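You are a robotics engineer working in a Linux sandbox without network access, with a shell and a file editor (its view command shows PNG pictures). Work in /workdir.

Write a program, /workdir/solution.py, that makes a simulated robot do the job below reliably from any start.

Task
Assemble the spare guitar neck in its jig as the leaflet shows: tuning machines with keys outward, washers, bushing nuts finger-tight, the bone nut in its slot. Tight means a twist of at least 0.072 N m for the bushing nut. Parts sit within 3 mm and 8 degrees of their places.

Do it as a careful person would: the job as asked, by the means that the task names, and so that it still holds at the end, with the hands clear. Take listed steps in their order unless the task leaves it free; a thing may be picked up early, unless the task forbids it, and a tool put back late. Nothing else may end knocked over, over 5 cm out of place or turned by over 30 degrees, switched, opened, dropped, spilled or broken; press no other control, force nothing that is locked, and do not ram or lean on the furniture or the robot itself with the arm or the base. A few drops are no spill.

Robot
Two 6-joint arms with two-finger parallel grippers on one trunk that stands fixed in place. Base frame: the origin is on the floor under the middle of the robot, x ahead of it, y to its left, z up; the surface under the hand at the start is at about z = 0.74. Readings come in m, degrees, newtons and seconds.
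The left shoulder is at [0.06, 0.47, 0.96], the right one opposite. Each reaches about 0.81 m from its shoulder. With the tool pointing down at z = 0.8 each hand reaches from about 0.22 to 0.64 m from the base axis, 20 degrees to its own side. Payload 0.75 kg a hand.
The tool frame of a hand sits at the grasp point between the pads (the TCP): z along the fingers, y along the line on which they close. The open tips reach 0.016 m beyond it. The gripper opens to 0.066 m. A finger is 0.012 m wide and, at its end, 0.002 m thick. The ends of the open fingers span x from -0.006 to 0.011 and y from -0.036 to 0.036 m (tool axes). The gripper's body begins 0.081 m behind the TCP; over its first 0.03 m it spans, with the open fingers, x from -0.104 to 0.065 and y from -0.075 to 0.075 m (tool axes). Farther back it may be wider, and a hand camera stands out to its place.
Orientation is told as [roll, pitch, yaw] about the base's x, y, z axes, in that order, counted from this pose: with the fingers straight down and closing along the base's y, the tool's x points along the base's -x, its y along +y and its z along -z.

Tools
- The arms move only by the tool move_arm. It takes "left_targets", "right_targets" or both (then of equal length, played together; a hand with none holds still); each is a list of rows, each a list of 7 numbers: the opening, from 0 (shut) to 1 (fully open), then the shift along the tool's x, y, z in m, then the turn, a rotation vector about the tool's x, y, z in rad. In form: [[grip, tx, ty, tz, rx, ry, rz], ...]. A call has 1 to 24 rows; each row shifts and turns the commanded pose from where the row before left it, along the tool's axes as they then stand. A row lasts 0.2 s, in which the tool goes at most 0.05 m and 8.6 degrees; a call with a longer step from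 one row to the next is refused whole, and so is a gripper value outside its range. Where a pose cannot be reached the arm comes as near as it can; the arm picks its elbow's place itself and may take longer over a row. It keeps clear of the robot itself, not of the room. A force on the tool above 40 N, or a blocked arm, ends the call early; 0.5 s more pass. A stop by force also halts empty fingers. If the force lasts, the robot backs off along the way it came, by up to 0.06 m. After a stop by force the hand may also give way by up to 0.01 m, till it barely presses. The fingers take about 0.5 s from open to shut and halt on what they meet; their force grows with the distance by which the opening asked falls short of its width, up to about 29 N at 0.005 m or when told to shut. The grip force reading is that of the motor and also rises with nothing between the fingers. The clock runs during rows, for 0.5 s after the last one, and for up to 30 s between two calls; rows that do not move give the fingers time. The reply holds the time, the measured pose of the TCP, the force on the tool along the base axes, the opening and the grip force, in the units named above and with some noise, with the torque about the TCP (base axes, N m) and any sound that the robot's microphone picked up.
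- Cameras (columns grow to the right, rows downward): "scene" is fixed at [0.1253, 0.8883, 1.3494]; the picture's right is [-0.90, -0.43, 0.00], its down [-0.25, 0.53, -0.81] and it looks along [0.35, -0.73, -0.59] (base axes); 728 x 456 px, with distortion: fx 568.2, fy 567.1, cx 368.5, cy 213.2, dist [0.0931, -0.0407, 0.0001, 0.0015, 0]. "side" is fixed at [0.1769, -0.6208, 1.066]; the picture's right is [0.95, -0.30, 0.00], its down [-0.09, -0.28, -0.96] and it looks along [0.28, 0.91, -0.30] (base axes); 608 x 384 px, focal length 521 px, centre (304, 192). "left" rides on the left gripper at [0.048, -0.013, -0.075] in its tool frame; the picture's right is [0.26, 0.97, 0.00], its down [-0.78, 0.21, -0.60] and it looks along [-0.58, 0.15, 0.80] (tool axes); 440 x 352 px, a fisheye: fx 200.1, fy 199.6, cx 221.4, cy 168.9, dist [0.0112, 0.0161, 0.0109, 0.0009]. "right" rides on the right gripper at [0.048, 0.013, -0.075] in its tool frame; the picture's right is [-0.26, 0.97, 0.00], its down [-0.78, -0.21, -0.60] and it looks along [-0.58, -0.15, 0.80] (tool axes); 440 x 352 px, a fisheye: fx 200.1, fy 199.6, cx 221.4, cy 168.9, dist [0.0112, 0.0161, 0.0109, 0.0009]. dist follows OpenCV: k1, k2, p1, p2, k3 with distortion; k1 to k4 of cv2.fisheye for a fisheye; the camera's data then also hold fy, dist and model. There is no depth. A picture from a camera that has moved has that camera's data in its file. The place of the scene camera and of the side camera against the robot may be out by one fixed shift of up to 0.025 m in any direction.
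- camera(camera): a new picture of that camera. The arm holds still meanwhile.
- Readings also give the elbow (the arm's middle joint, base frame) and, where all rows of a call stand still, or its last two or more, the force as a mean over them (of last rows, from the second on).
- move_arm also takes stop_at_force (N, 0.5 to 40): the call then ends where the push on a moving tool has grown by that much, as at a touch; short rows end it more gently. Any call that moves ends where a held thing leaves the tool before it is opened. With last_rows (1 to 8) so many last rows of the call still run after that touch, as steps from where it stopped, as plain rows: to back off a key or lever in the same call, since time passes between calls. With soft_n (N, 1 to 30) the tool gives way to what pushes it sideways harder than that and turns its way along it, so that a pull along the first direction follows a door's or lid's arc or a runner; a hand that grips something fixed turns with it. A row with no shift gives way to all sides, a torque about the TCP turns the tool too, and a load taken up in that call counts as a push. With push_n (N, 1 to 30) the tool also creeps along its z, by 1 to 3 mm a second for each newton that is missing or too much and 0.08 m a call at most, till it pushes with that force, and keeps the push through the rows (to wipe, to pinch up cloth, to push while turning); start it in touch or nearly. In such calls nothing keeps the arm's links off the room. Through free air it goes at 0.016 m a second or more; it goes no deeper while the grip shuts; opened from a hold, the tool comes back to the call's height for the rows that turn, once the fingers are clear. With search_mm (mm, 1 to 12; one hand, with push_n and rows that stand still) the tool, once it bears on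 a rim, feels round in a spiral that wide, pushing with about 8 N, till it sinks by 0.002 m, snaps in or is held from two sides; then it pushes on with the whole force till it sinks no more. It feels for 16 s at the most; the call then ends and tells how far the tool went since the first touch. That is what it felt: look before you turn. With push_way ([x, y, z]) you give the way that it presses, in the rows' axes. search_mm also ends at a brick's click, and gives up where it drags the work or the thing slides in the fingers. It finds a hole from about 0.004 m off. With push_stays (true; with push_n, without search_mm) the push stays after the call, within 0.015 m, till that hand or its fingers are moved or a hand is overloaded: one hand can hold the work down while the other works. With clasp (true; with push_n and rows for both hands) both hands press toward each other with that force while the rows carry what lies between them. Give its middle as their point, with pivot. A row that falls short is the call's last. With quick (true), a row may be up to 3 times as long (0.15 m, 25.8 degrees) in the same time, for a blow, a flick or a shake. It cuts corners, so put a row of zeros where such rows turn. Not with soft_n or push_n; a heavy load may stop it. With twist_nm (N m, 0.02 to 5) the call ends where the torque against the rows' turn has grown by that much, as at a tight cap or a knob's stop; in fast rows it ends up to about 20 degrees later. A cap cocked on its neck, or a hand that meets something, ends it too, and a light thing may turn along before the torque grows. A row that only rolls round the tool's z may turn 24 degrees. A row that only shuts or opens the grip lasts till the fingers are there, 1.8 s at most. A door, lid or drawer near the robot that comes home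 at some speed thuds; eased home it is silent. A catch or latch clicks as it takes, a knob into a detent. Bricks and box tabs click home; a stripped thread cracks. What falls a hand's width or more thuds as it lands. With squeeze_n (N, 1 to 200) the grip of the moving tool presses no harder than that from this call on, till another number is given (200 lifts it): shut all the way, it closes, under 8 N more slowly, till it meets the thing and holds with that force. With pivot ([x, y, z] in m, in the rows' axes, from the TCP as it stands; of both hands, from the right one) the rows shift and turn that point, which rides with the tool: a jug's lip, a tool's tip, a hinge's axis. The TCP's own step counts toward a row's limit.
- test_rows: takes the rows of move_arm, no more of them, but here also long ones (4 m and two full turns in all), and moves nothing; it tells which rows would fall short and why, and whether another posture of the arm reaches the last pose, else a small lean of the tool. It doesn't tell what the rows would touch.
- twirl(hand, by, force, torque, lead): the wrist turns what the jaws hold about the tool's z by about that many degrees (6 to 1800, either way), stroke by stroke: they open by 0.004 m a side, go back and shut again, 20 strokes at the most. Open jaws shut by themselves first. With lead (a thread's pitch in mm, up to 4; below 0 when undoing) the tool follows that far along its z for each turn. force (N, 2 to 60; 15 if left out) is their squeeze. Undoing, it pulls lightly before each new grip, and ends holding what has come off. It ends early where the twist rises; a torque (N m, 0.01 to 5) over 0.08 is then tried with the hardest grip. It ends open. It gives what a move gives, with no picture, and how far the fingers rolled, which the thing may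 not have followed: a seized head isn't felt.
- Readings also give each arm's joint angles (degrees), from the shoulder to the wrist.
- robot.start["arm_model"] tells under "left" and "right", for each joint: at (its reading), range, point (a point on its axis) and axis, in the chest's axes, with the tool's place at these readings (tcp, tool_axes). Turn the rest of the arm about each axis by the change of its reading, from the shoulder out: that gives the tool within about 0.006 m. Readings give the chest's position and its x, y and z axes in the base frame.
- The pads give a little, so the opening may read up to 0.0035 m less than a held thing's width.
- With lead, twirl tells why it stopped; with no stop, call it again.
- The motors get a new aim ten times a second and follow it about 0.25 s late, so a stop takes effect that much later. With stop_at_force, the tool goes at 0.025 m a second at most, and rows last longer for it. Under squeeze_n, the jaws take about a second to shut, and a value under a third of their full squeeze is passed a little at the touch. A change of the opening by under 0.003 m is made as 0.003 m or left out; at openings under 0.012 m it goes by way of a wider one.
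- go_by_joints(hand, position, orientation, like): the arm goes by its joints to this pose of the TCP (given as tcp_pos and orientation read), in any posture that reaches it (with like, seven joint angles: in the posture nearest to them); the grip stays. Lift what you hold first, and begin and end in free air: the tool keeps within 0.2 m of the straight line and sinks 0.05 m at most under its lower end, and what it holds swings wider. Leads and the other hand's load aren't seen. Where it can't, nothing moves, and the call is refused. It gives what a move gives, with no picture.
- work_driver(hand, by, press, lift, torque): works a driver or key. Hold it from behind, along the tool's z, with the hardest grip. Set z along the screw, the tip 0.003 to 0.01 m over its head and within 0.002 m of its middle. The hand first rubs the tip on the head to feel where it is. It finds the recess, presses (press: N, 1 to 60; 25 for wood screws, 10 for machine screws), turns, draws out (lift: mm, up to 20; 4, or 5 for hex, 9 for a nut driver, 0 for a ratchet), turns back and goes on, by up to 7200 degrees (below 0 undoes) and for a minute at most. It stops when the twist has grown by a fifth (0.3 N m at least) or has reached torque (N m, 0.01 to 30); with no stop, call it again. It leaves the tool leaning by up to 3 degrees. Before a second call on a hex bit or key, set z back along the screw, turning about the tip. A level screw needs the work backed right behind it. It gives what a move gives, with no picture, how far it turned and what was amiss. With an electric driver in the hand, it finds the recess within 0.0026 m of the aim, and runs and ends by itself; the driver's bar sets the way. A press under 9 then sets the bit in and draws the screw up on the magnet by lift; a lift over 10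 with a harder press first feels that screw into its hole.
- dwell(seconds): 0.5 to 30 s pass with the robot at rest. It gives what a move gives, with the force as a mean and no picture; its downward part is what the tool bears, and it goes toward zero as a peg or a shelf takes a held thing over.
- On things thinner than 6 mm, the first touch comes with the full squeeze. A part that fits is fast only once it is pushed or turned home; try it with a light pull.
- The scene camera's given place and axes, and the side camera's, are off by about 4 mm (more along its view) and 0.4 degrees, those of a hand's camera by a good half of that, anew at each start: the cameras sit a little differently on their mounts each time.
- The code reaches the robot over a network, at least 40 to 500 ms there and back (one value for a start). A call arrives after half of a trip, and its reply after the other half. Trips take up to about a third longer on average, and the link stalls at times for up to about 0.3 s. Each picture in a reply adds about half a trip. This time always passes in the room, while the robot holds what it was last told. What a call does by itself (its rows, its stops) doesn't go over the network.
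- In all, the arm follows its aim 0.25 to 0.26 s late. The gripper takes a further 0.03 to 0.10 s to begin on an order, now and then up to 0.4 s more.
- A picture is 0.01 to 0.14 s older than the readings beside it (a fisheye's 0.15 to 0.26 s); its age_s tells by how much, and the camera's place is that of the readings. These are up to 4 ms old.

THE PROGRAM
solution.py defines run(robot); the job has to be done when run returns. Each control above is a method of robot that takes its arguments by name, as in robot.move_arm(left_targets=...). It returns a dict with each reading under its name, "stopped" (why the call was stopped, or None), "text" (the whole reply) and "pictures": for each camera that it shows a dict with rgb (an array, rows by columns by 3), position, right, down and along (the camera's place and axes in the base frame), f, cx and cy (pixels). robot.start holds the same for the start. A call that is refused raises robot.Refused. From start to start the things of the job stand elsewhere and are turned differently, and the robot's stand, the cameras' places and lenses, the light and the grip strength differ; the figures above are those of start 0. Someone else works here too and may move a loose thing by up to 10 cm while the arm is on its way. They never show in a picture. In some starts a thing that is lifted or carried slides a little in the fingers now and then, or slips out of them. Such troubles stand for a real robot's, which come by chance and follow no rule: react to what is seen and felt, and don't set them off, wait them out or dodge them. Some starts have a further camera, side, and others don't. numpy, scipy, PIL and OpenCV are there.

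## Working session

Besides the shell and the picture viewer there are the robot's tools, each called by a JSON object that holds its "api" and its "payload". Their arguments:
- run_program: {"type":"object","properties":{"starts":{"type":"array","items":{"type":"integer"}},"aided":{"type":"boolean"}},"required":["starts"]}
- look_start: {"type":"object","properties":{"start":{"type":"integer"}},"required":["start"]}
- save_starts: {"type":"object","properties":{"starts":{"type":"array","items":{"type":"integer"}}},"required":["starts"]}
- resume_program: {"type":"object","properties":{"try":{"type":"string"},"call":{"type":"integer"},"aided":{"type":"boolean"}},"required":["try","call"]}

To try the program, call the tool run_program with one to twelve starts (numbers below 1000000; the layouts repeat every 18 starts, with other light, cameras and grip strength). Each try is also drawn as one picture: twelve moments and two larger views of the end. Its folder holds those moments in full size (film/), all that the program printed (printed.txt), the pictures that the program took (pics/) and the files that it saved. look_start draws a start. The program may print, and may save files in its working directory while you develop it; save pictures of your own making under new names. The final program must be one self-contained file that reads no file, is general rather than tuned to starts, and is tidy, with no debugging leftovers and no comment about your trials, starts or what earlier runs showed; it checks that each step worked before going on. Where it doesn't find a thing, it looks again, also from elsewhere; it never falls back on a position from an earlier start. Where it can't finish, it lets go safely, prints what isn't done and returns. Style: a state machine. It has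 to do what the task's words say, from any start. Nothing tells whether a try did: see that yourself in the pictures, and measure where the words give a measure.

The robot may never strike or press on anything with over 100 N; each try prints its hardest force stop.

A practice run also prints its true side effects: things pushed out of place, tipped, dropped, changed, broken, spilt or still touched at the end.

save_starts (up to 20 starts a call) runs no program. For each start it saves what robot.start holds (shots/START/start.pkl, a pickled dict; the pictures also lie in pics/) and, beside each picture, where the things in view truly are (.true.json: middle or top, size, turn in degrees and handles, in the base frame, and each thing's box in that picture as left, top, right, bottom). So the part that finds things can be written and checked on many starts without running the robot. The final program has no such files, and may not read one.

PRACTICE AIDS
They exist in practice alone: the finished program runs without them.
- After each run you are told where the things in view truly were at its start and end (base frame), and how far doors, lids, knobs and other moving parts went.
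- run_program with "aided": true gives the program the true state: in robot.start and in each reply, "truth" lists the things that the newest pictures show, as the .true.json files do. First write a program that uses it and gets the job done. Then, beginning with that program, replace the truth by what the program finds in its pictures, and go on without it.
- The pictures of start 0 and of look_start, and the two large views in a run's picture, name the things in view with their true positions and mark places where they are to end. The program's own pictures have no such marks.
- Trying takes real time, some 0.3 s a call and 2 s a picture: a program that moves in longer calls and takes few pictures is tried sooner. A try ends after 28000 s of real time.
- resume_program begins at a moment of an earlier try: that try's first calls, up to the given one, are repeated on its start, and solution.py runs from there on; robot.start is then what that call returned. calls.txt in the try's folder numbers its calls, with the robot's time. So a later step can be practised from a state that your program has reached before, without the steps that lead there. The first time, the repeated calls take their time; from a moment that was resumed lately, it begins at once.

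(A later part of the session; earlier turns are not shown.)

```bash
cd /workdir && cat src/d_arm.py
```

```text
# ---------------------------------------------------------------- moving an arm

SAFE_HEIGHT = 80.0
SHORTEST_REACH, LONGEST_REACH = 140.0, 597.0
ROW_SHIFT, ROW_TURN = 42.0, np.radians(7.8)


class Friction:
    """How far each joint comes to rest from its command, by its load and the way it last went; learnt as it goes."""

    def __init__(self):
        self.terms = np.radians([(0, 0, -0.28, 0), (0, 0.14, -0.28, -0.058), (0, 0.14, -0.3, -0.058),
                                 (0, 0.7, -0.2, 0), (0, 0.7, -0.22, 0), (0, 0.7, -0.35, 0)])
        spreads = np.radians([(0.1, 0, 0.1, 0)] + [(0.2, 0.02, 0.15, 0.015)] * 2 + [(0.1, 0.3, 0.1, 0.1)] * 3)
        self.covariance = np.array([np.diag(spread ** 2) for spread in spreads])

    @staticmethod
    def _features(torques, ways):
        return np.c_[np.ones(6), torques, ways, ways * np.abs(torques)]

    def lag(self, torques, ways):
        return (self.terms * self._features(torques, ways)).sum(1)

    def learn(self, torques, ways, lag, moved):
        surprise = np.clip(lag - self.lag(torques, ways), -0.006, 0.006)
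        for joint, features in enumerate(self._features(torques, ways)):
            if moved[joint]:
                covariance = self.covariance[joint] + np.diag(np.radians([0.02, 0, 0.01, 0]) ** 2)
                gain = covariance @ features / (features @ covariance @ features + np.radians(0.08) ** 2)
                self.terms[joint] += gain * surprise[joint]
                self.covariance[joint] = covariance - np.outer(gain, features @ covariance)


class Arm:
    """One arm, moved by the true pose of its tool in the world."""

    SLACK = np.radians([0.02, 0.02, 0.04, 0.12, 0.1, 0.2])
    RAMP = np.radians([0.3, 0.3, 0.5, 0.6, 0.6, 1.0])
    LEVERS = np.array([1.0, 1.0, 1.0, 0.6, 0.8, 0.2])

    def __init__(self, robot, side, calibration):
        self.robot, self.side, self.calibration = robot, side, calibration
        self.friction, self.ways = Friction(), np.zeros(6)
        self.command, self.grip = read_pose(robot.start, side), 1.0
        self.load_depth, self.calls = 0.0, 0
        self._note(robot.start)

    def _note(self, reply):
        self.reply = reply
        self.aimed = self.joints = backward(self.side, read_pose(reply, self.side))
        self.opening = 1000 * reply[self.side + '_gripper_width']
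        self.grip_force = reply[self.side + '_gripper_force']

    @property
    def pose(self):
        return self.calibration.tool(self.side, self.joints)

    def reaches(self, pose):
        if self.stretch(pose) > LONGEST_REACH:
            return False
        corners = carry(self.calibration.to_base(self.side) @ pose, HAND_CORNERS) - shoulder(self.side)
        in_stand = (corners @ (1, 0, 0.6) < 43) & (corners[:, 2] < -92)
        if in_stand.any() or norm(corners[:, :2]).min() < SHORTEST_REACH:
            return False
        joints = self.calibration.joints(self.side, pose, exact=False)
        return bool((joints > JOINT_RANGE[:, 0]).all() and (joints < JOINT_RANGE[:, 1]).all())

    def stretch(self, pose):
        """Distance from the shoulder to the wrist."""
        return norm(pose[:3, 3] - HAND_LENGTH * pose[:3, 2] - self.calibration.shoulder(self.side))

    def bearing(self, point):
        """Direction from the shoulder to a point, seen from above."""
        way = np.asarray(point)[:2] - self.calibration.shoulder(self.side)[:2]
        return np.degrees(np.arctan2(way[1], way[0]))

    def least_lean(self, poses_for):
        """The smallest lean of the tool with which it reaches all the poses that poses_for gives for that lean."""
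        return next((lean for lean in range(0, 46, 2) if all(map(self.reaches, poses_for(lean)))), np.inf)

    def within_reach(self, pose):
        """The pose, drawn toward the shoulder as far as the arm's length asks."""
        excess = max(self.stretch(pose) - LONGEST_REACH, 0.0)
        way = pose[:3, 3] - HAND_LENGTH * pose[:3, 2] - self.calibration.shoulder(self.side)
        return shift(*-1.05 * excess * way[:2] / norm(way[:2])) @ pose

    def rows_to(self, commands, opening=None):
        """Rows that take the command through these joint angles, split where a step is too long."""
        self.grip = self.grip if opening is None else opening / FULL_OPENING
        rows = []
        for joints in commands:
            start, goal = backward(self.side, self.command), forward(self.side, joints)
            step = step_between(self.command, goal)
            count = int(max(norm(step[:3]) / ROW_SHIFT, norm(step[3:]) / ROW_TURN)) + 1
            for index in range(1, count + 1):
                pose = goal if index == count else forward(self.side, start + (joints - start) * index / count)
                step = step_between(np.eye(4), inverse(self.command) @ pose)
                rows.append([self.grip, *map(float, step[:3] / 1000), *map(float, step[3:])])
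                self.command = pose
        return rows

    def still(self, count):
        return [[self.grip, 0.0, 0.0, 0.0, 0.0, 0.0, 0.0]] * count

    def send(self, rows, **options):
        for first in range(0, len(rows), 24):
            self.calls += 1
            self._note(self.robot.move_arm(**{self.side + '_targets': rows[first:first + 24]}, **options))
            if self.reply['stopped']:
                reason = self.reply['stopped']
                self.stay()
                raise Stopped(reason)

    def stay(self):
        """Command the arm to remain where it is, without pressing on anything."""
        self.ways = np.zeros(6)
        lag = self.friction.lag(self.calibration.torques(self.side, self.joints), self.ways)
        try:
            self.anchor(forward(self.side, self.joints - lag))
        except self.robot.Refused:
            self.command = read_pose(self.reply, self.side)

    def anchor(self, command):
        """Give the robot the command in absolute terms, so that both sides agree on it."""
        angles = Rotation.from_matrix(command[:3, :3] @ DOWN[:3, :3].T).as_euler('xyz', degrees=True)
        self._note(self.robot.go_by_joints(hand=self.side, position=[float(value) for value in command[:3, 3] / 1000],
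                                           orientation=[float(angle) for angle in angles],
                                           like=self.reply[self.side + '_joint angles']))
        self.command, self.calls = command, 0

    def commands_for(self, path, onward=False):
        """Commands under which the joints, with their sag and friction, read as on this path.

        On an onward move, joints that keep their direction also keep the lag that they have.
        """
        held, commands = self.aimed, []
        rest = held - backward(self.side, self.command) - self.friction.lag(self.calibration.torques(self.side, held), self.ways)
        for joints in path:
            change = joints - held
            steady = (change * self.ways > 0) & (onward | (rest == 0))
            moving = steady | (np.abs(change) > self.SLACK)
            self.ways = np.where(moving, np.sign(change), self.ways)
            held, rest = np.where(moving, joints, held), np.where(moving & ~steady, 0.0, rest)
            commands.append(held - self.friction.lag(self.calibration.torques(self.side, held), self.ways) - rest)
        return commands

    def follow(self, path, opening=None, free=True, pause=1, lead=0, **options):
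        """Take the joints along a path, lead rows after the fingers. A move through free air teaches the friction."""
        before, rows = self.joints, self.rows_to(self.commands_for(path), opening)
        self.send(self.still(lead) + rows + self.still(pause), **options)
        if free:
            self._learn(before)
        else:
            self.aimed = path[-1]

    def _learn(self, before):
        self.friction.learn(self.calibration.torques(self.side, self.joints), self.ways,
                            self.joints - backward(self.side, self.command),
                            (self.joints - before) * self.ways > 3 * self.SLACK)

    def line(self, start, end, pace=30.0):
        """Joint angles along a straight line between two poses, pace mm apart at the most."""
        step = step_between(start, end)
        count = int(max(norm(step[:3]) / pace, norm(step[3:]) / np.radians(pace / 4.5))) + 1
        return [self.calibration.joints(self.side, self.within_reach(nudge(start, step * index / count)))
                for index in range(1, count + 1)]

    def eased(self, path):
        """The path with a slow end, which makes the joints come to rest alike each time."""
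        change = path[-1] - (path[-2] if len(path) > 1 else self.aimed)
        ramp = np.clip(change, -self.RAMP, self.RAMP)
        return path[:-1] + [path[-1] - ramp * share for share in (1, 2 / 3, 1 / 3, 0)]

    def slide(self, pose, opening=None, pace=30.0):
        self.follow(self.eased(self.line(self.calibration.tool(self.side, self.aimed), pose, pace)), opening)

    def work(self, poses, opening=None, pace=4.0, **options):
        """Aim the tool along poses while it touches something; the soft joints press by what it falls short."""
        starts = [self.calibration.tool(self.side, self.aimed)] + poses[:-1]
        path = [joints for start, end in zip(starts, poses) for joints in self.line(start, end, pace)]
        self.follow(path, opening, False, **options)

    def sink(self, pose, pace=2.0):
        """Go on slowly, straight down from a landing."""
        path = self.line(shift(z=(self.pose - pose)[2, 3]) @ pose, pose, pace)
        self.send(self.rows_to(self.commands_for(path, onward=True)) + self.still(1))

    def standoff(self, pose, height):
        """A pose above this one from which every joint has to move, as then they come to rest most alike.

        Each joint comes from the side from which it would go on if the tool sank further.
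        """
        goal, tip = self.calibration.joints(self.side, pose, exact=False), carry(pose, TIP)
        onward = self.calibration.joints(self.side, shift(z=-8) @ pose, exact=False) - goal
        best = (-np.inf, None)
        for way in itertools.product((-1, 0, 1), repeat=3):
            above = shift(*tip + height * Z) @ turn(np.array(way), 1.5) @ shift(*-tip) @ pose
            travel = (goal - self.calibration.joints(self.side, above, exact=False)) / self.RAMP
            travel = np.where(np.abs(onward) > self.SLACK, travel * np.sign(onward), np.abs(travel))
            score = np.minimum(travel, 1.5) @ self.LEVERS - 0.05 * norm(way) - max(self.stretch(above) - LONGEST_REACH - 3, 0)
            best = max(best, (score, above), key=lambda entry: entry[0])
        return best[1]

    def sweep(self, pose):
        """A short move, which the robot makes in one smooth sweep; it has not quite come to rest at its end."""
        commands = self.commands_for([self.calibration.joints(self.side, pose)])
        try:
            self.anchor(forward(self.side, commands[0]))
        except self.robot.Refused:
            self.send(self.rows_to(commands))

    def glide(self, pose, free=True):
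        before = self.joints
        self.sweep(pose)
        self.send(self.still(1))
        if free:
            self._learn(before)

    def land(self, pose, tolerance=0.7, height=10.0, press=0.0, tries=4):
        """Come down on a pose from above, anew till the readings put the fingertips within tolerance.

        With press, the tool aims that much deeper, so as to be sure to touch what lies there.
        """
        aim = shift(z=-press) @ pose
        for attempt in range(tries):
            self.sweep(self.standoff(aim, height + press))
            self.glide(aim, free=not press)
            miss = carry(self.pose, TIP) - carry(pose, TIP)
            if norm([miss[0], miss[1], 0.5 * (miss[2] - np.clip(miss[2], -press, 0))]) < tolerance * (1 + attempt / 4):
                break
            aim = shift(*-0.5 * np.clip(miss, -2, 2) * [1, 1, not press]) @ aim
        return miss

    def aloft(self, pose):
        """The pose, raised till the hand and its load pass over everything on the table."""
        lowest = carry(pose, hand_points(self.side, self.opening)[0])[:, 2].min()
        lowest = min(lowest, carry(pose, TIP)[2] - self.load_depth)
        return self.within_reach(shift(z=max(SAFE_HEIGHT - lowest, 0.0)) @ pose)

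    def travel(self, pose, opening=None, pace=36.0):
        """Go up, across at a safe height and down to a pose."""
        if self.calls > 12 and norm(self.aloft(self.pose)[:3, 3] - self.pose[:3, 3]) < 1:
            self.anchor(self.command)
        start, end = self.aloft(self.pose), self.aloft(pose)
        path = self.line(self.pose, start, pace) if start[2, 3] > self.pose[2, 3] + 1 else []
        first, last = (self.calibration.joints(self.side, each) for each in (start, end))
        count = int(max(norm(end[:3, 3] - start[:3, 3]) / pace, np.abs(last - first).max() / np.radians(pace / 5))) + 1
        for index in range(1, count + 1):
            between = self.calibration.tool(self.side, first + (last - first) * index / count)
            path.append(self.calibration.joints(self.side, self.aloft(between)))
        if end[2, 3] > pose[2, 3] + 1:
            path += self.line(end, pose, pace * 0.6)
        self.follow(self.eased(path), opening)

    def bear(self, mass):
        """From now on the hand carries this mass in kg."""
        self.calibration.loads[self.side] = mass
        self.ways = np.zeros(6)

    def overlook(self, x, y, height, yaw, lean):
        """Take the camera to a place, or as near as the arm reaches."""
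        tool = pointing(yaw, lean)
        self.travel(self.within_reach(shift(*(x, y, height) - (tool @ self.calibration.mount(self.side))[:3, 3]) @ tool),
                    FULL_OPENING)

    def set_opening(self, opening, **options):
        self.grip = opening / FULL_OPENING
        self.send(self.still(3), **options)

    def picture(self):
        picture = Picture(self.robot.camera(camera=self.side)['pictures'][self.side])
        picture.pose = self.calibration.camera(self.side, self.joints)
        hide_fingers(picture, self.pose, self.opening)
        return picture
```

```bash
cd /workdir && cat src/e_parts.py src/f_shop.py
```

```text
# ---------------------------------------------------------------- the small parts and how they are seen

class Outline:
    """Edges by which a bright metal part is recognised; either side of an edge may be the darker one."""

    def __init__(self):
        self.points, self.ways, self.outward, self.radii, self.weights = [], [], [], [], []

    def _add(self, points, ways, outward, radius, weight):
        self.points += list(points)
        self.ways += list(ways)
        self.outward += list(outward)
        self.radii += [radius] * len(points)
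        self.weights += [weight] * len(points)
        return self

    def rim(self, corners, height, weight=1.0, lower=False, each=1):
        """A level polygon; a lower rim shows only where it faces the camera."""
        corners = np.c_[corners, np.full(len(corners), height)]
        sides = np.repeat(np.roll(corners, -1, 0) - corners, each, 0)
        shares = np.tile((np.arange(each) + 1) / (each + 1), len(corners))[:, None]
        ways = sides / norm(sides)[:, None]
        return self._add(np.repeat(corners, each, 0) + shares * sides, ways, np.cross(ways, Z) * lower, 0.0, weight)

    def rod(self, start, end, radius, weight=1.0, count=6):
        points = np.linspace(start, end, count)
        ways = np.tile((points[1] - points[0]) / norm(points[1] - points[0]), (count, 1))
        return self._add(points, ways, 0 * ways, radius, weight)._add(points, ways, 0 * ways, -radius, weight)

    def seen_from(self, eye):
        """Points, directions and weights of the edges that face an eye, given in the part's own frame."""
        points, ways = np.array(self.points), np.array(self.ways)
        sideways = np.cross(ways, eye - points)
        points = points + np.array(self.radii)[:, None] * sideways / (norm(sideways)[:, None] + 1e-9)
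        facing = (np.array(self.outward) * (eye - points)).sum(1) >= 0
        return points[facing], ways[facing], np.array(self.weights)[facing]


def edge_evidence(picture, outline, poses, middle):
    """Sum of the picture's edges along the outline, for each of some poses near a middle one, and the weight seen."""
    points, ways, weights = outline.seen_from(carry(inverse(middle), picture.eye))
    pixels = picture.project(carry(middle, points))
    along = picture.project(carry(middle, points + 0.1 * ways)) - pixels
    along, shown = along / (norm(along)[:, None] + 1e-9), picture.shows(pixels)
    if not shown.any():
        return np.zeros(len(poses)), 0.0
    cosine, sine = along[shown].T
    tensor = picture.edges(picture.project(points[shown] @ poses[:, :3, :3].transpose(0, 2, 1) + poses[:, None, :3, 3]))
    across = np.maximum((tensor * np.c_[sine * sine, -2 * sine * cosine, cosine * cosine]).sum(-1), 0)
    lengthwise = np.maximum(tensor[..., 0] + tensor[..., 2] - across, 0)
    return (np.log1p(np.sqrt(across) / 0.02) - np.log1p(np.sqrt(lengthwise) / 0.02)) @ weights[shown], weights[shown].sum()


def fit_outline(pictures, outline, pose, spread, rounds=7, count=400):
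    """The pose, within about this spread along and about its own axes, at which the outline suits the pictures best."""
    random = np.random.default_rng(0)
    mean, root = np.zeros(6), np.diag(np.asarray(spread, float))
    for index in range(rounds):
        steps = mean + random.standard_normal((count * (3 if index == 0 else 1), 6)) @ root.T
        steps[0] = mean
        moves = np.tile(np.eye(4), (len(steps), 1, 1))
        moves[:, :3, :3], moves[:, :3, 3] = Rotation.from_rotvec(steps[:, 3:], degrees=True).as_matrix(), steps[:, :3]
        poses = pose @ moves
        sums, weights = zip(*(edge_evidence(picture, outline, poses, poses[0]) for picture in pictures))
        scores = np.sum(sums, 0) / max(np.sum(weights), 0.6 * np.sum(outline.weights))
        order = np.argsort(0.01 * ((steps / (np.asarray(spread) + 1e-9)) ** 2).sum(1) - scores)
        elite = steps[order[:12]]
        mean = elite[0] if index < 2 else elite.mean(0)
        root = np.linalg.cholesky(np.cov(elite.T) + 0.12 * root @ root.T + 1e-12 * np.eye(6))
    return poses[order[0]], float(scores[order[0]])


def stadium(half_width, half_length, count=7):
    """Corners of a rectangle whose ends along y are rounded off."""
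    angles = np.linspace(0, np.pi, count)
    cap = np.c_[half_width * np.cos(angles), half_length - half_width + half_width * np.sin(angles)]
    return np.r_[cap, -cap]


def grip_at(point, yaw, lean):
    """The tool with the middle of its fingertips at a point."""
    return shift(*point) @ pointing(yaw, lean) @ shift(*-TIP)


def tip_rise(lean):
    """How far the middle of a leaning fingertip lies above its lower corner."""
    return (TIP_X[1] - TIP_X[0]) / 2 * abs(np.sin(np.radians(lean)))


def corner_grip(height, rise, lean):
    """The tool with its fingertips' lower corner at a height, and their edge at most rise higher on the part's axis."""
    half, angle = (TIP_X[1] - TIP_X[0]) / 2, np.radians(lean)
    ahead = max(half * np.cos(angle) - rise / max(abs(np.tan(angle)), 1e-6), 0.0)
    return grip_at((np.sign(lean) * ahead, 0, height + tip_rise(lean)), 0, lean)


class Part(Body):
    """A loose part. Its origin lies in the middle of its underside; TURNS about z leave it as it was.

    The fingers come down at OPENING, within AIM of their place and PRESS beyond it, and read GRIP once they hold it.
    """

    TURNS, AIM, PRESS = (0,), 0.8, 0.0

    def __init__(self, pose):
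        super().__init__([], self.SOLIDS)
        self.pose, self.fitted = pose, False

    def doubt(self):
        """Spread of a lying part's pose, in mm and degrees along and about its own axes."""
        return np.array([0.8, 0.8, 0.3, 0, 0, 1.0])


class Machine(Part):
    """A tuning machine; its key points along x."""

    NAME, GRIP, OPENING, AIM = 'tuning machine', (16.5, 21.0), 30.0, 1.2
    SOLIDS = [Prism(rectangle(-10, 10, -10, 10), 0, 11), Prism(circle(4, 8), 11, 41.5),
              Prism(rectangle(10, 24, -2.5, 2.5), 4, 10), Prism(stadium(7.8, 11.3, 4) + (31, 0), 4, 10)]
    OUTLINE = (Outline().rim(rectangle(-9.25, 9.25, -9.25, 9.25), 10.8, each=6)
               .rim(stadium(7.2, 11, 9) + (31.1, 0), 9.1).rim(stadium(7.2, 11, 9) + (31.1, 0), 5, lower=True)
               .rod((12, 0, 7.4), (21, 0, 7.4), 1.85, 0.6, 4).rod((0, 0, 19), (0, 0, 37), 2.5, 0.6))

    def grasps(self, pose):
        return [grip_at((0, 0, 5.4 + tip_rise(lean)), yaw, lean) for yaw in (0, 180) for lean in range(-32, 33, 4)]


class Washer(Part):
    NAME, GRIP, OPENING, PRESS = 'washer', (12.5, 16.5), 21.0, 2.0
    THICKNESS, TURNS = 1.8, range(0, 360, 24)
    SOLIDS = [Prism(circle(8.2), 0, THICKNESS)]
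    OUTLINE = Outline().rim(circle(7.9, 24), THICKNESS).rim(circle(4.6, 16), THICKNESS)

    def doubt(self):
        leaning = 3.0 * (tilt_of(self.pose) > 10)
        return np.array([0.8, 0.8, 0.2 * leaning, leaning, leaning, 0])

    def grasps(self, pose):
        """Only upright fingers, set down on the surface, catch the rim of a washer that lies flat."""
        lies_flat = pose[2, 3] < BOARD_TOP + 1.5
        return [corner_grip(0.0, 0.6, lean) for lean in range(0, 1 if lies_flat else 29, 4)]


class Nut(Part):
    """A bushing nut, standing on its stem; two flats of its head face along y."""

    NAME, GRIP, OPENING = 'bushing nut', (9.0, 11.6), 18.0
    HEIGHT, STEM, TURNS = 12.0, 7.0, range(0, 360, 60)
    SOLIDS = [Prism(circle(6.5, 6), 0, HEIGHT)]
    OUTLINE = (Outline().rim(circle(6.35, 6), HEIGHT, each=4).rim(circle(3.1, 14), HEIGHT)
               .rim(circle(6.35, 6), STEM, 0.3, lower=True, each=4))

    def doubt(self):
        return np.array([0.8, 0.8, 0, 0, 0, 5.0])

    def grasps(self, pose):
        return [corner_grip(self.STEM + 0.6, 1.0, lean) for lean in range(0, 33, 4)]


class Bone(Part):
    """The bone nut; it is longest along x."""

    NAME, GRIP, OPENING, HEIGHT = 'bone nut', (38.0, 44.0), 52.0, 9.3
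    SOLIDS = [Prism(rectangle(-21, 21, -2.5, 2.5), 0, HEIGHT)]
    OUTLINE = (Outline().rim(rectangle(-21, 21, -2.5, 2.5), HEIGHT, each=8)
               .rim(rectangle(-21, 21, -2.5, 2.5), 0, 0.5, lower=True, each=8))

    def grasps(self, pose):
        return [turn(Z, yaw) @ corner_grip(2.5, 1.0, lean) for yaw in (90, -90) for lean in range(-36, 37, 4)]


# ---------------------------------------------------------------- the bench: what stands where, and what can be done

class Bench:
    """Both arms and everything on the table."""

    def __init__(self, robot):
        self.jig, self.board, self.neck, self.rest = self.bodies = [make_jig(), make_board(), make_neck(), make_rest()]
        self.calibration = Calibration(robot.start, self.bodies)
        self.arms = [Arm(robot, side, self.calibration) for side in SIDES]
        self.left, self.right = self.arms
        self.parts = []

    def look(self, arm, strain=1.0):
        """A picture from an arm's camera, which also tells where that arm truly is."""
        picture = arm.picture()
        picture.fits = self.calibration.absorb_edges(arm.side, arm.joints, picture, self.bodies, strain)
        return picture

    def take(self, arm):
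        """Send the other arm out of this one's way."""
        for other in self.arms:
            home = self.calibration.base @ shift(300, -380 * SIDES[other.side], 930) @ pointing(20 * SIDES[other.side], 0)
            if other is not arm and norm(other.pose[:3, 3] - home[:3, 3]) > 40:
                other.travel(home)
        return arm

    def loose(self, kind):
        return [part for part in self.parts if isinstance(part, kind) and not part.fitted]

    def on_headstock(self, post, height=0.0, yaw=0.0):
        return upright(*carry(self.neck.pose, (*post, HEAD_THICKNESS + height)), yaw)

    def room(self, arm, pose, opening, spared, heights=(3, 12, 30)):
        """Clearance of a hand that comes down to a pose, from everything but the spared things."""
        points, needed = hand_points(arm.side, opening)
        points = np.concatenate([carry(pose, points) + height * Z for height in heights])
        needed, low = np.tile(needed, len(heights)), points[:, 2] < 75
        if not low.any():
            return 10.0
        obstacles = [thing for thing in self.bodies + self.parts if thing not in spared]
        return min(clearance(points[low], needed[low], obstacles), (points[:, 2] - needed).min())

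    def merit(self, arm, part, grasp, poses):
        """How well an arm can hold a part by a grasp in all these poses; below zero where it can't."""
        if not all(arm.reaches(pose @ grasp) for pose in poses):
            return -10.0
        room = min(self.room(arm, pose @ grasp, part.OPENING, [part]) for pose in poses)
        slack = LONGEST_REACH - max(arm.stretch(pose @ grasp) for pose in poses)
        roll = abs(self.calibration.joints(arm.side, poses[0] @ grasp, exact=False)[5])
        ease = min(slack, 10) / 10 + 1.5 * abs((poses[0] @ grasp)[2, 2]) ** 4 - 0.1 * roll
        return room if room < 0 else min(room, 3.0) + ease

    def best_turn(self, arm, part, grasp, pose):
        """Of the poses that are alike for a part, the best for a grasp, with its merit."""
        poses = [pose @ turn(Z, angle) for angle in part.TURNS]
        return max(((self.merit(arm, part, grasp, [pose]), pose) for pose in poses), key=lambda entry: entry[0])

    def ways(self, part, rate, pose=None):
        """Arms and grasps for a part in a pose, the best first, each with the merit that rate gives it."""
        ways = [(rate(arm, grasp), arm, grasp)
                for arm in self.arms for grasp in part.grasps(part.pose if pose is None else pose)]
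        return sorted((way for way in ways if way[0] > 0), key=lambda way: -way[0])

    def best_way(self, part, ways, pose):
        """Of these ways, the best that also works where the part has this pose."""
        best = (0.0, None, None)
        for merit, arm, grasp in ways:
            if merit > best[0]:
                best = max(best, (min(merit, self.best_turn(arm, part, grasp, pose)[0]), arm, grasp), key=lambda way: way[0])
        return best

    def stopover(self, part, rate):
        """How to take a part and where to put it down, so that it can be taken on well: merit, arm, grasp, pose."""
        first_ways = self.ways(part, lambda arm, grasp: self.best_turn(arm, part, grasp, part.pose)[0])
        last_ways = self.ways(part, rate, np.eye(4))
        corners = np.concatenate([np.r_[prism.lower, prism.upper] for prism in part.solids])
        others = [thing for thing in self.bodies + self.parts if thing is not part]
        best = (0.0, None, None, None)
        for x, y in [(-68, y) for y in (50, 25, 75, 0, 100, -25, 125, 150)] + [part.pose[:2, 3]]:
            for yaw in range(0, 360 // len(part.TURNS), 15):
                pose = upright(x, y, 0, yaw)
                room = clearance(carry(pose, corners), 2.0, others)
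                if room > best[0]:
                    onward = self.best_way(part, last_ways, pose)[0]
                    if onward > best[0]:
                        merit, arm, grasp = self.best_way(part, first_ways, pose)
                        best = max(best, (min(merit, onward, room), arm, grasp, pose), key=lambda way: way[0])
            if best[0] > 3:
                break
        return best

    def choose(self, kind, posts, rate):
        """The next move for parts of a kind: part, post, arm, grasp and, if it has to go in two stages, a stopover.

        The parts are shared out among the posts so that as many as possible go straight there.
        """
        parts = self.loose(kind)
        if not parts:
            raise Trouble(f'no loose {kind.NAME} is in sight')
        rates = [remembered(functools.partial(rate, post)) for post in posts]
        plans = []
        for part in parts:
            taking = remembered(lambda arm, grasp: self.best_turn(arm, part, grasp, part.pose)[0])
            plans.append([(self.ways(part, lambda arm, grasp: giving(arm, grasp) > 0 and min(
                giving(arm, grasp), taking(arm, grasp))) + [(0.0, None, None)])[0] for giving in rates])
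        merits = np.array([[plan[0] for plan in row] for row in plans])
        pairs = sorted(zip(*linear_sum_assignment(-np.sqrt(merits))), key=lambda pair: pair[1])
        for row, column in pairs:
            if merits[row, column] > 1.5:
                return parts[row], posts[column], *plans[row][column][1:], None
        for row, column in sorted(pairs, key=lambda pair: parts[pair[0]].pose[1, 3]):
            merit, arm, grasp, pose = self.stopover(parts[row], rates[column])
            if merit > max(merits[row, column], 0.0):
                return parts[row], posts[column], arm, grasp, pose
            if merits[row, column] > 0:
                return parts[row], posts[column], *plans[row][column][1:], None
        raise Trouble(f'no {kind.NAME} can be reached')


def remembered(rate):
    """The same rating of an arm and a grasp, worked out only once for each."""
    known = {}

    def recall(arm, grasp):
        key = arm.side, grasp.tobytes()
        if key not in known:
            known[key] = rate(arm, grasp)
        return known[key]

    return recall
```

```bash
cd /workdir && cat src/g_skills.py src/h_neck.py src/i_fasten.py
```

```text
# ---------------------------------------------------------------- handling parts

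def sight(pictures, part, spread):
    """Correct a part's pose from pictures of it."""
    pose, score = fit_outline(pictures, part.OUTLINE, part.pose, spread)
    debug('sight', part.NAME, (step_between(np.eye(4), inverse(part.pose) @ pose) * [1, 1, 1, 57, 57, 57]).round(1), round(score, 2))
    if score < 0.3:
        raise Trouble(f'a {part.NAME} is not where it was')
    part.pose = pose


def centred(held):
    """A part's pose in the hand once the pads have squared it and drawn it to their middle."""
    return nudge(held, np.r_[0, -held[1, 3], 0, np.cross(held[:3, 1] * np.sign(held[1, 1]), Y)])


def in_hand(bench, arm, part, held):
    """Look how a part lies in the hand."""
    picture = bench.look(arm)
    if not part.GRIP[0] < arm.opening < part.GRIP[1]:
        raise Trouble(f'the fingers have lost a {part.NAME}')
    part.pose = arm.pose @ held
    sight([picture], part, (1, 0.1, 0.4, 0, 2, 0))
    return inverse(arm.pose) @ part.pose


def pick(bench, arm, part, grasp):
    """Take a part and lift it; returns its pose in the hand."""
    part.pose = bench.best_turn(arm, part, grasp, part.pose)[1]
    bench.take(arm).travel(shift(z=40) @ part.pose @ grasp, part.OPENING)
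    sight([bench.look(arm)], part, 2 * part.doubt())
    arm.slide(shift(z=14) @ part.pose @ grasp)
    sight([bench.look(arm)], part, part.doubt())
    miss = arm.land(part.pose @ grasp, part.AIM, press=part.PRESS)
    debug('landed', miss)
    if norm(miss[:2]) > 3 or miss[2] > 2.5:
        raise Trouble(f'the fingers do not get down round a {part.NAME}')
    if part.PRESS:
        arm.stay()
    arm.set_opening(0)
    held = centred(inverse(arm.pose) @ part.pose)
    debug('picked', (inverse(arm.pose) @ part.pose)[:3, 3] - inverse(grasp)[:3, 3], arm.opening)
    arm.load_depth = 10.0
    arm.slide(shift(z=15) @ arm.pose)
    return in_hand(bench, arm, part, held)


def release(arm, part):
    """Let go without a jerk and draw the hand up."""
    arm.set_opening(part.OPENING)
    arm.load_depth = 0.0
    arm.slide(shift(z=30) @ arm.pose)


def put_down(bench, arm, part, grasp, held, pose):
    pose = bench.best_turn(arm, part, grasp, pose)[1]
    arm.travel(shift(z=14) @ pose @ inverse(held))
    held = in_hand(bench, arm, part, held)
    arm.land(pose @ inverse(held), 2.0, press=2.0)
    part.pose = arm.pose @ held
    part.pose = upright(*part.pose[:2, 3], pose[2, 3], heading(part.pose))
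    release(arm, part)


def fetch(bench, kind, posts, rate):
    """Get a part of this kind into a hand that can take it to one of the posts: part, post, arm and pose in the hand."""
    for _ in range(4):
        part, post, arm, grasp, stopover = bench.choose(kind, posts, rate)
        debug('fetch', kind.NAME, part.pose[:3, 3], post, arm.side, round(180 - tilt_of(grasp)), None if stopover is None else stopover[:2, 3])
        held = pick(bench, arm, part, grasp)
        if stopover is None:
            return part, post, arm, held
        put_down(bench, arm, part, grasp, held, stopover)
    raise Trouble(f'no {kind.NAME} can be brought to its place')


# ---------------------------------------------------------------- tuning machines

def pocket_pose(post):
    return upright(*post, POCKET_FLOOR, 0 if post[0] > 0 else 180)


def cornered(arm, seat, tilt, inset, height):
    """A machine tipped onto the corner away from its key and toward the arm, so far in from the pocket's corner."""
    side = np.sign((arm.calibration.shoulder(arm.side) - seat[:3, 3]) @ seat[:3, 1])
    corner = np.array([-9.6, 9.6 * side, 0])
    return (seat @ shift(*corner) @ shift(inset, -side * inset, height) @ turn(Y, -tilt) @ turn(X, -side * tilt)
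            @ shift(*-corner))


def seat_machine(bench, arm, machine, held, seat):
    """Dip one corner into the pocket, slide it against both walls and stand the machine up there."""
    arm.travel(shift(z=16) @ seat @ inverse(held))
    for _ in range(5):
        held = in_hand(bench, arm, machine, held)

        def tool(*stage):
            return cornered(arm, seat, *stage) @ inverse(held)

        arm.sweep(arm.standoff(tool(7, 2.5, 0), 10))
        arm.glide(tool(7, 2.5, 0))
        arm.work([tool(7, -3.5, -1), tool(4, -3.5, -2), tool(0, -3.5, -5), tool(0, 0, -6)], pace=3)
        off = inverse(seat) @ arm.pose @ held
        debug('seat', off[:3, 3], round(tilt_of(off), 1), round(heading(off), 1))
        if norm(off[:2, 3]) < 1.6 and off[2, 3] < 1.5:
            arm.work([tool(0, 0, -1.5)])
            machine.pose, machine.fitted = seat, True
            return release(arm, machine)
        arm.work([shift(z=8) @ arm.pose])
        arm.slide(shift(z=16) @ seat @ inverse(held))
    raise Trouble('a tuning machine does not go into its pocket')


def fit_machine(bench, post):
    seat, model = pocket_pose(post), Machine(np.eye(4))

    def rate(_, arm, grasp):
        return bench.merit(arm, model, grasp, [seat, cornered(arm, seat, 7, 2.5, 2)])

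    machine, _, arm, held = fetch(bench, Machine, [post], rate)
    seat_machine(bench, arm, machine, held, seat)


# ---------------------------------------------------------------- the neck

NECK_MASS, NECK_BALANCE, HEEL = 0.45, 262.0, np.array([0.0, 535.0, 0.0])
COLLAR_HEIGHT = 4.2


def sight_neck(bench, arms, spread):
    """Correct the neck's pose from these arms' pictures."""
    neck, expected = bench.neck, bench.neck.pose
    for widening in (1, 3):
        neck.pose = expected
        bench.calibration.loosen(neck, widening * np.array(spread))
        fits = [bench.look(arm).fits.get(neck, (0, 1)) for arm in arms]
        debug('neck', step_between(NECK_SEATED, neck.pose)[:3], np.degrees(step_between(NECK_SEATED, neck.pose)[3:]), np.ravel(fits))
        if all(fitting > max(20, 0.4 * due) for fitting, due in fits):
            return
    raise Trouble('the neck is not where it was')


def neck_in_hand(bench, held, arms, spread):
    bench.neck.pose = bench.left.pose @ held
    sight_neck(bench, arms, spread)
    return inverse(bench.left.pose) @ bench.neck.pose


def neck_heights(neck):
    """How far the last pair of holes and the heel lie above their places."""
    return carry(neck.pose, [(0, 40, 0), HEEL])[:, 2] - NECK_SEATED[2, 3]


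def grasp_neck(bench):
    """Take the neck where it balances, with the right hand's camera over the pockets; returns its pose in the hand."""
    arm, neck = bench.left, bench.neck
    for lean in range(12, 46, 2):
        grasp = grip_at((0, NECK_BALANCE, 1 + tip_rise(lean)), -90, lean)
        if all(arm.reaches(shift(6, -6) @ pose @ grasp) for pose in (neck.pose, NECK_SEATED)):
            break
    else:
        raise Trouble('the neck is out of reach')
    arm.travel(shift(z=45) @ neck.pose @ grasp, FULL_OPENING)
    bench.right.overlook(0, -10, 225, 45, 5)
    sight_neck(bench, bench.arms, (3, 3, 1, 0.3, 0.3, 0.5))
    arm.land(neck.pose @ grasp, 1.5)
    arm.set_opening(0)
    if not 38 < arm.opening < 50:
        raise Trouble('the fingers have missed the neck')
    arm.bear(NECK_MASS)
    return inverse(arm.pose) @ neck.pose


def neck_aim(height, pitch):
    return shift(z=height) @ NECK_SEATED @ turn(X, pitch)


def carry_neck(bench, held):
    """Bring the neck over the jig and lower it, headstock first, till the posts stand through their holes."""
    arm, start = bench.left, bench.neck.pose
    for pose in (shift(z=12) @ start, shift(z=72 - start[2, 3]) @ start, neck_aim(44, 1.5)):
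        arm.slide(pose @ inverse(held), pace=12)
        held = neck_in_hand(bench, held, bench.arms, (2, 2, 2, 1.5, 1.5, 0.5))
    for _ in range(6):
        arm.slide(neck_aim(36, 1.5) @ inverse(held), pace=4)
        held = neck_in_hand(bench, held, [bench.right], (1, 1, 1, 0.3, 0.3, 0.3))
        if norm(bench.neck.pose[:2, 3]) < 1.6:
            break
        arm.slide(neck_aim(44, 1.5) @ inverse(held), pace=8)
    for height in (20, 9):
        arm.slide(neck_aim(height, 1.5) @ inverse(held), pace=4)
        held = neck_in_hand(bench, held, [bench.right], (1, 1, 3, 0.6, 0.3, 0.3))
        if neck_heights(bench.neck)[0] > height + 8:
            raise Trouble('the headstock lies on top of a post')
    return held


def jiggle(arm, goal, beat):
    """Go to a pose while the first and the last joint, which leave the height alone, sweep the headstock about."""
    first, last = arm.aimed, arm.calibration.joints(arm.side, goal)
    steps = np.arange(1, 24)
    path = first + (last - first) * np.minimum(steps / 12, 1)[:, None]
    path[:-1, 0] += np.radians(0.16) * np.sin(2 * np.pi * (steps[:-1] + beat) / 17)
    path[:-1, 5] += np.radians(0.46) * np.sin(2 * np.pi * (steps[:-1] + beat) / 6)
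    arm.follow(list(path), free=False)


def seat_neck(bench, held):
    """With the heel in the air and the headstock resting lightly, work the holes over the machines' collars."""
    arm, neck = bench.left, bench.neck
    for attempt in range(10):
        nose = neck.pose[2, 3] - NECK_SEATED[2, 3] - 6
        jiggle(arm, neck_aim(nose, np.degrees((7 - nose) / NECK_BALANCE)) @ inverse(held), 23 * attempt)
        held = neck_in_hand(bench, held, [bench.right], (1, 1, 3, 1, 0.3, 0.3))
        if neck_heights(neck)[0] < COLLAR_HEIGHT - 1.5:
            break
    arm.work([neck_aim(-2, 0.7) @ inverse(held), neck_aim(-3, 0.2) @ inverse(held)], pace=2)
    neck.pose = arm.pose @ held
    arm.bear(0.0)
    arm.work([arm.pose])
    arm.set_opening(FULL_OPENING)
    arm.slide(shift(z=45) @ arm.pose)
    sight_neck(bench, bench.arms, (1, 1, 3, 0.6, 0.5, 0.3))


# ---------------------------------------------------------------- washers and bushing nuts

POST_HEIGHT = 17.5
THREAD_START, NUT_HOME = -0.8, Washer.THICKNESS - Nut.STEM
TIGHTENING_TWIST = 0.11
STROKE = np.linspace(30, -30, 9)


def lean_at_post(bench, arm, post):
    """How far a tool has to lean to put something on a post."""
    yaw = arm.bearing(post)
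    return arm.least_lean(lambda lean: [bench.on_headstock(post, height, yaw) @ shift(6) @ corner_grip(0, 1, lean)
                                        for height in (0, POST_HEIGHT + 18)])


def lean_of(grasp):
    return np.degrees(np.arctan2(grasp[0, 2], -grasp[2, 2]))


def fit_washer(bench, posts):
    """Put a washer on one of the posts; returns that post."""
    leans = {(arm, post): lean_at_post(bench, arm, post) for arm in bench.arms for post in posts}
    washer, post, arm, held = fetch(bench, Washer, posts,
                                    lambda post, arm, grasp: 6 - (max(leans[arm, post] - lean_of(grasp), 0) / 12) ** 2)

    def placing():
        """The tool that holds the washer round the post, as level as it can and just touching the headstock."""
        tool = pointing(arm.bearing(post), max(leans[arm, post], lean_of(inverse(held))))
        low = np.r_[carry(tool @ held, washer.solids[0].lower), carry(tool, [(x, 0, TIP_Z) for x in TIP_X])][:, 2].min()
        middle = carry(tool @ held, Washer.THICKNESS / 2 * Z)
        return bench.on_headstock(post) @ shift(-middle[0], -middle[1], -low) @ tool

    arm.travel(shift(z=POST_HEIGHT + 6) @ placing())
    for _ in range(3):
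        held = in_hand(bench, arm, washer, held)
        hover = arm.land(shift(z=POST_HEIGHT) @ placing(), 0.7, 7)
        arm.sink(placing())
        miss = carry(arm.pose, TIP) - carry(placing(), TIP)
        debug('washer', hover, miss, round(tilt_of(arm.pose @ held)))
        if miss[2] < 3:
            break
        arm.slide(shift(z=POST_HEIGHT + 6) @ placing())
    else:
        raise Trouble('a washer does not go over its post')
    release(arm, washer)
    picture = bench.look(arm)
    washer.pose = bench.on_headstock(post)
    sight([picture], washer, (1, 1, 0, 0, 0, 0))
    if norm((washer.pose - bench.on_headstock(post))[:3, 3]) > 2.5:
        raise Trouble('a washer has missed its post')
    washer.fitted = True
    return post


def start_nut(bench, posts):
    """Set a nut on one of the posts and start its thread; returns the nut and the post."""
    leans = {(arm, post): lean_at_post(bench, arm, post) for arm in bench.arms for post in posts}
    nut, post, arm, held = fetch(bench, Nut, posts,
                                 lambda post, arm, grasp: (lean_of(grasp) > leans[arm, post] - 1) * (6 - lean_of(grasp) / 12))

    def tool(height, yaw=0.0):
        return bench.on_headstock(post, height, arm.bearing(post) + yaw) @ inverse(held)

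    def depth():
        return (inverse(bench.on_headstock(post)) @ arm.pose @ held)[2, 3]

    arm.travel(tool(POST_HEIGHT + 7))
    for _ in range(3):
        held = in_hand(bench, arm, nut, held)
        hover = arm.land(tool(POST_HEIGHT + 1.5), 0.6, 6)
        arm.sink(tool(-3))
        debug('nut', hover, round(depth(), 1))
        if depth() < 4:
            break
        arm.slide(tool(POST_HEIGHT + 7))
    else:
        raise Trouble('a bushing nut does not go over its post')
    swing = [yaw for yaw in STROKE if arm.reaches(shift(z=3) @ tool(0, yaw))]
    for attempt in range(4):
        arm.work([tool(-5 - 2 * attempt, yaw) for yaw in [yaw for yaw in swing[::-1] if yaw > 0 or attempt] + swing[1:]], pace=40)
        debug('swing', len(swing), round(depth(), 1))
        if depth() < THREAD_START + 1.2:
            break
    arm.stay()
    nut.pose, nut.fitted = bench.on_headstock(post, THREAD_START, heading(arm.pose @ held)), True
    release(arm, nut)
    return nut, post


def nut_height(bench, arm, nut, post):
    """Look how far above the headstock the end of a nut's stem stands."""
    picture = bench.look(arm)
    nut.pose = bench.on_headstock(post, -2.5, heading(nut.pose))
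    sight([picture], nut, (0.3, 0.3, 2, 0, 0, 20))
    return (inverse(bench.on_headstock(post)) @ nut.pose)[2, 3]


def tighten_nut(bench, nut, post):
    """Run a nut down by sixths of a turn, with the leaning hand swinging about its axis, till it takes the twist."""
    def tool(arm, lean, yaw):
        return bench.on_headstock(post, Washer.THICKNESS + 1.2, arm.bearing(post) + yaw) @ corner_grip(0, 1.2, lean)

    leans = {arm: arm.least_lean(lambda lean: [shift(z=10) @ tool(arm, lean, yaw) for yaw in (-33, 33)]) for arm in bench.arms}
    arm = min(bench.arms, key=leans.get)
    bench.take(arm).travel(shift(z=14) @ tool(arm, leans[arm], STROKE[0]), nut.OPENING)
    debug('tighten', post, arm.side, leans[arm], round(nut_height(bench, arm, nut, post), 1))
    arm.land(tool(arm, leans[arm], STROKE[0]), 1.0)
    bias, twists = np.zeros(3), 0
    for stroke in range(60):
        poses = [shift(*-bias) @ tool(arm, leans[arm], yaw) for yaw in STROKE]
        try:
            arm.work(poses[1:], 0, pace=40, lead=1, twist_nm=TIGHTENING_TWIST)
            gripped = arm.opening
        except Stopped as stop:
            twists += 'torque' in str(stop)
            gripped = str(stop)[:60]
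        done = np.argmin([abs(wrap(heading(arm.pose) - heading(pose))) for pose in poses])
        arm.work(poses[done::-1], nut.OPENING, pace=40, lead=1)
        miss = carry(arm.pose, TIP) - carry(tool(arm, leans[arm], STROKE[0]), TIP)
        bias = np.clip(bias + 0.4 * miss, -3, 3)
        debug('stroke', stroke, gripped, miss)
        if stroke % 6 == 5 or twists >= 2:
            arm.anchor(arm.command)
            height = nut_height(bench, arm, nut, post)
            debug('height', round(height, 1))
            if twists >= 2:
                break
    arm.slide(shift(z=30) @ arm.pose)
```

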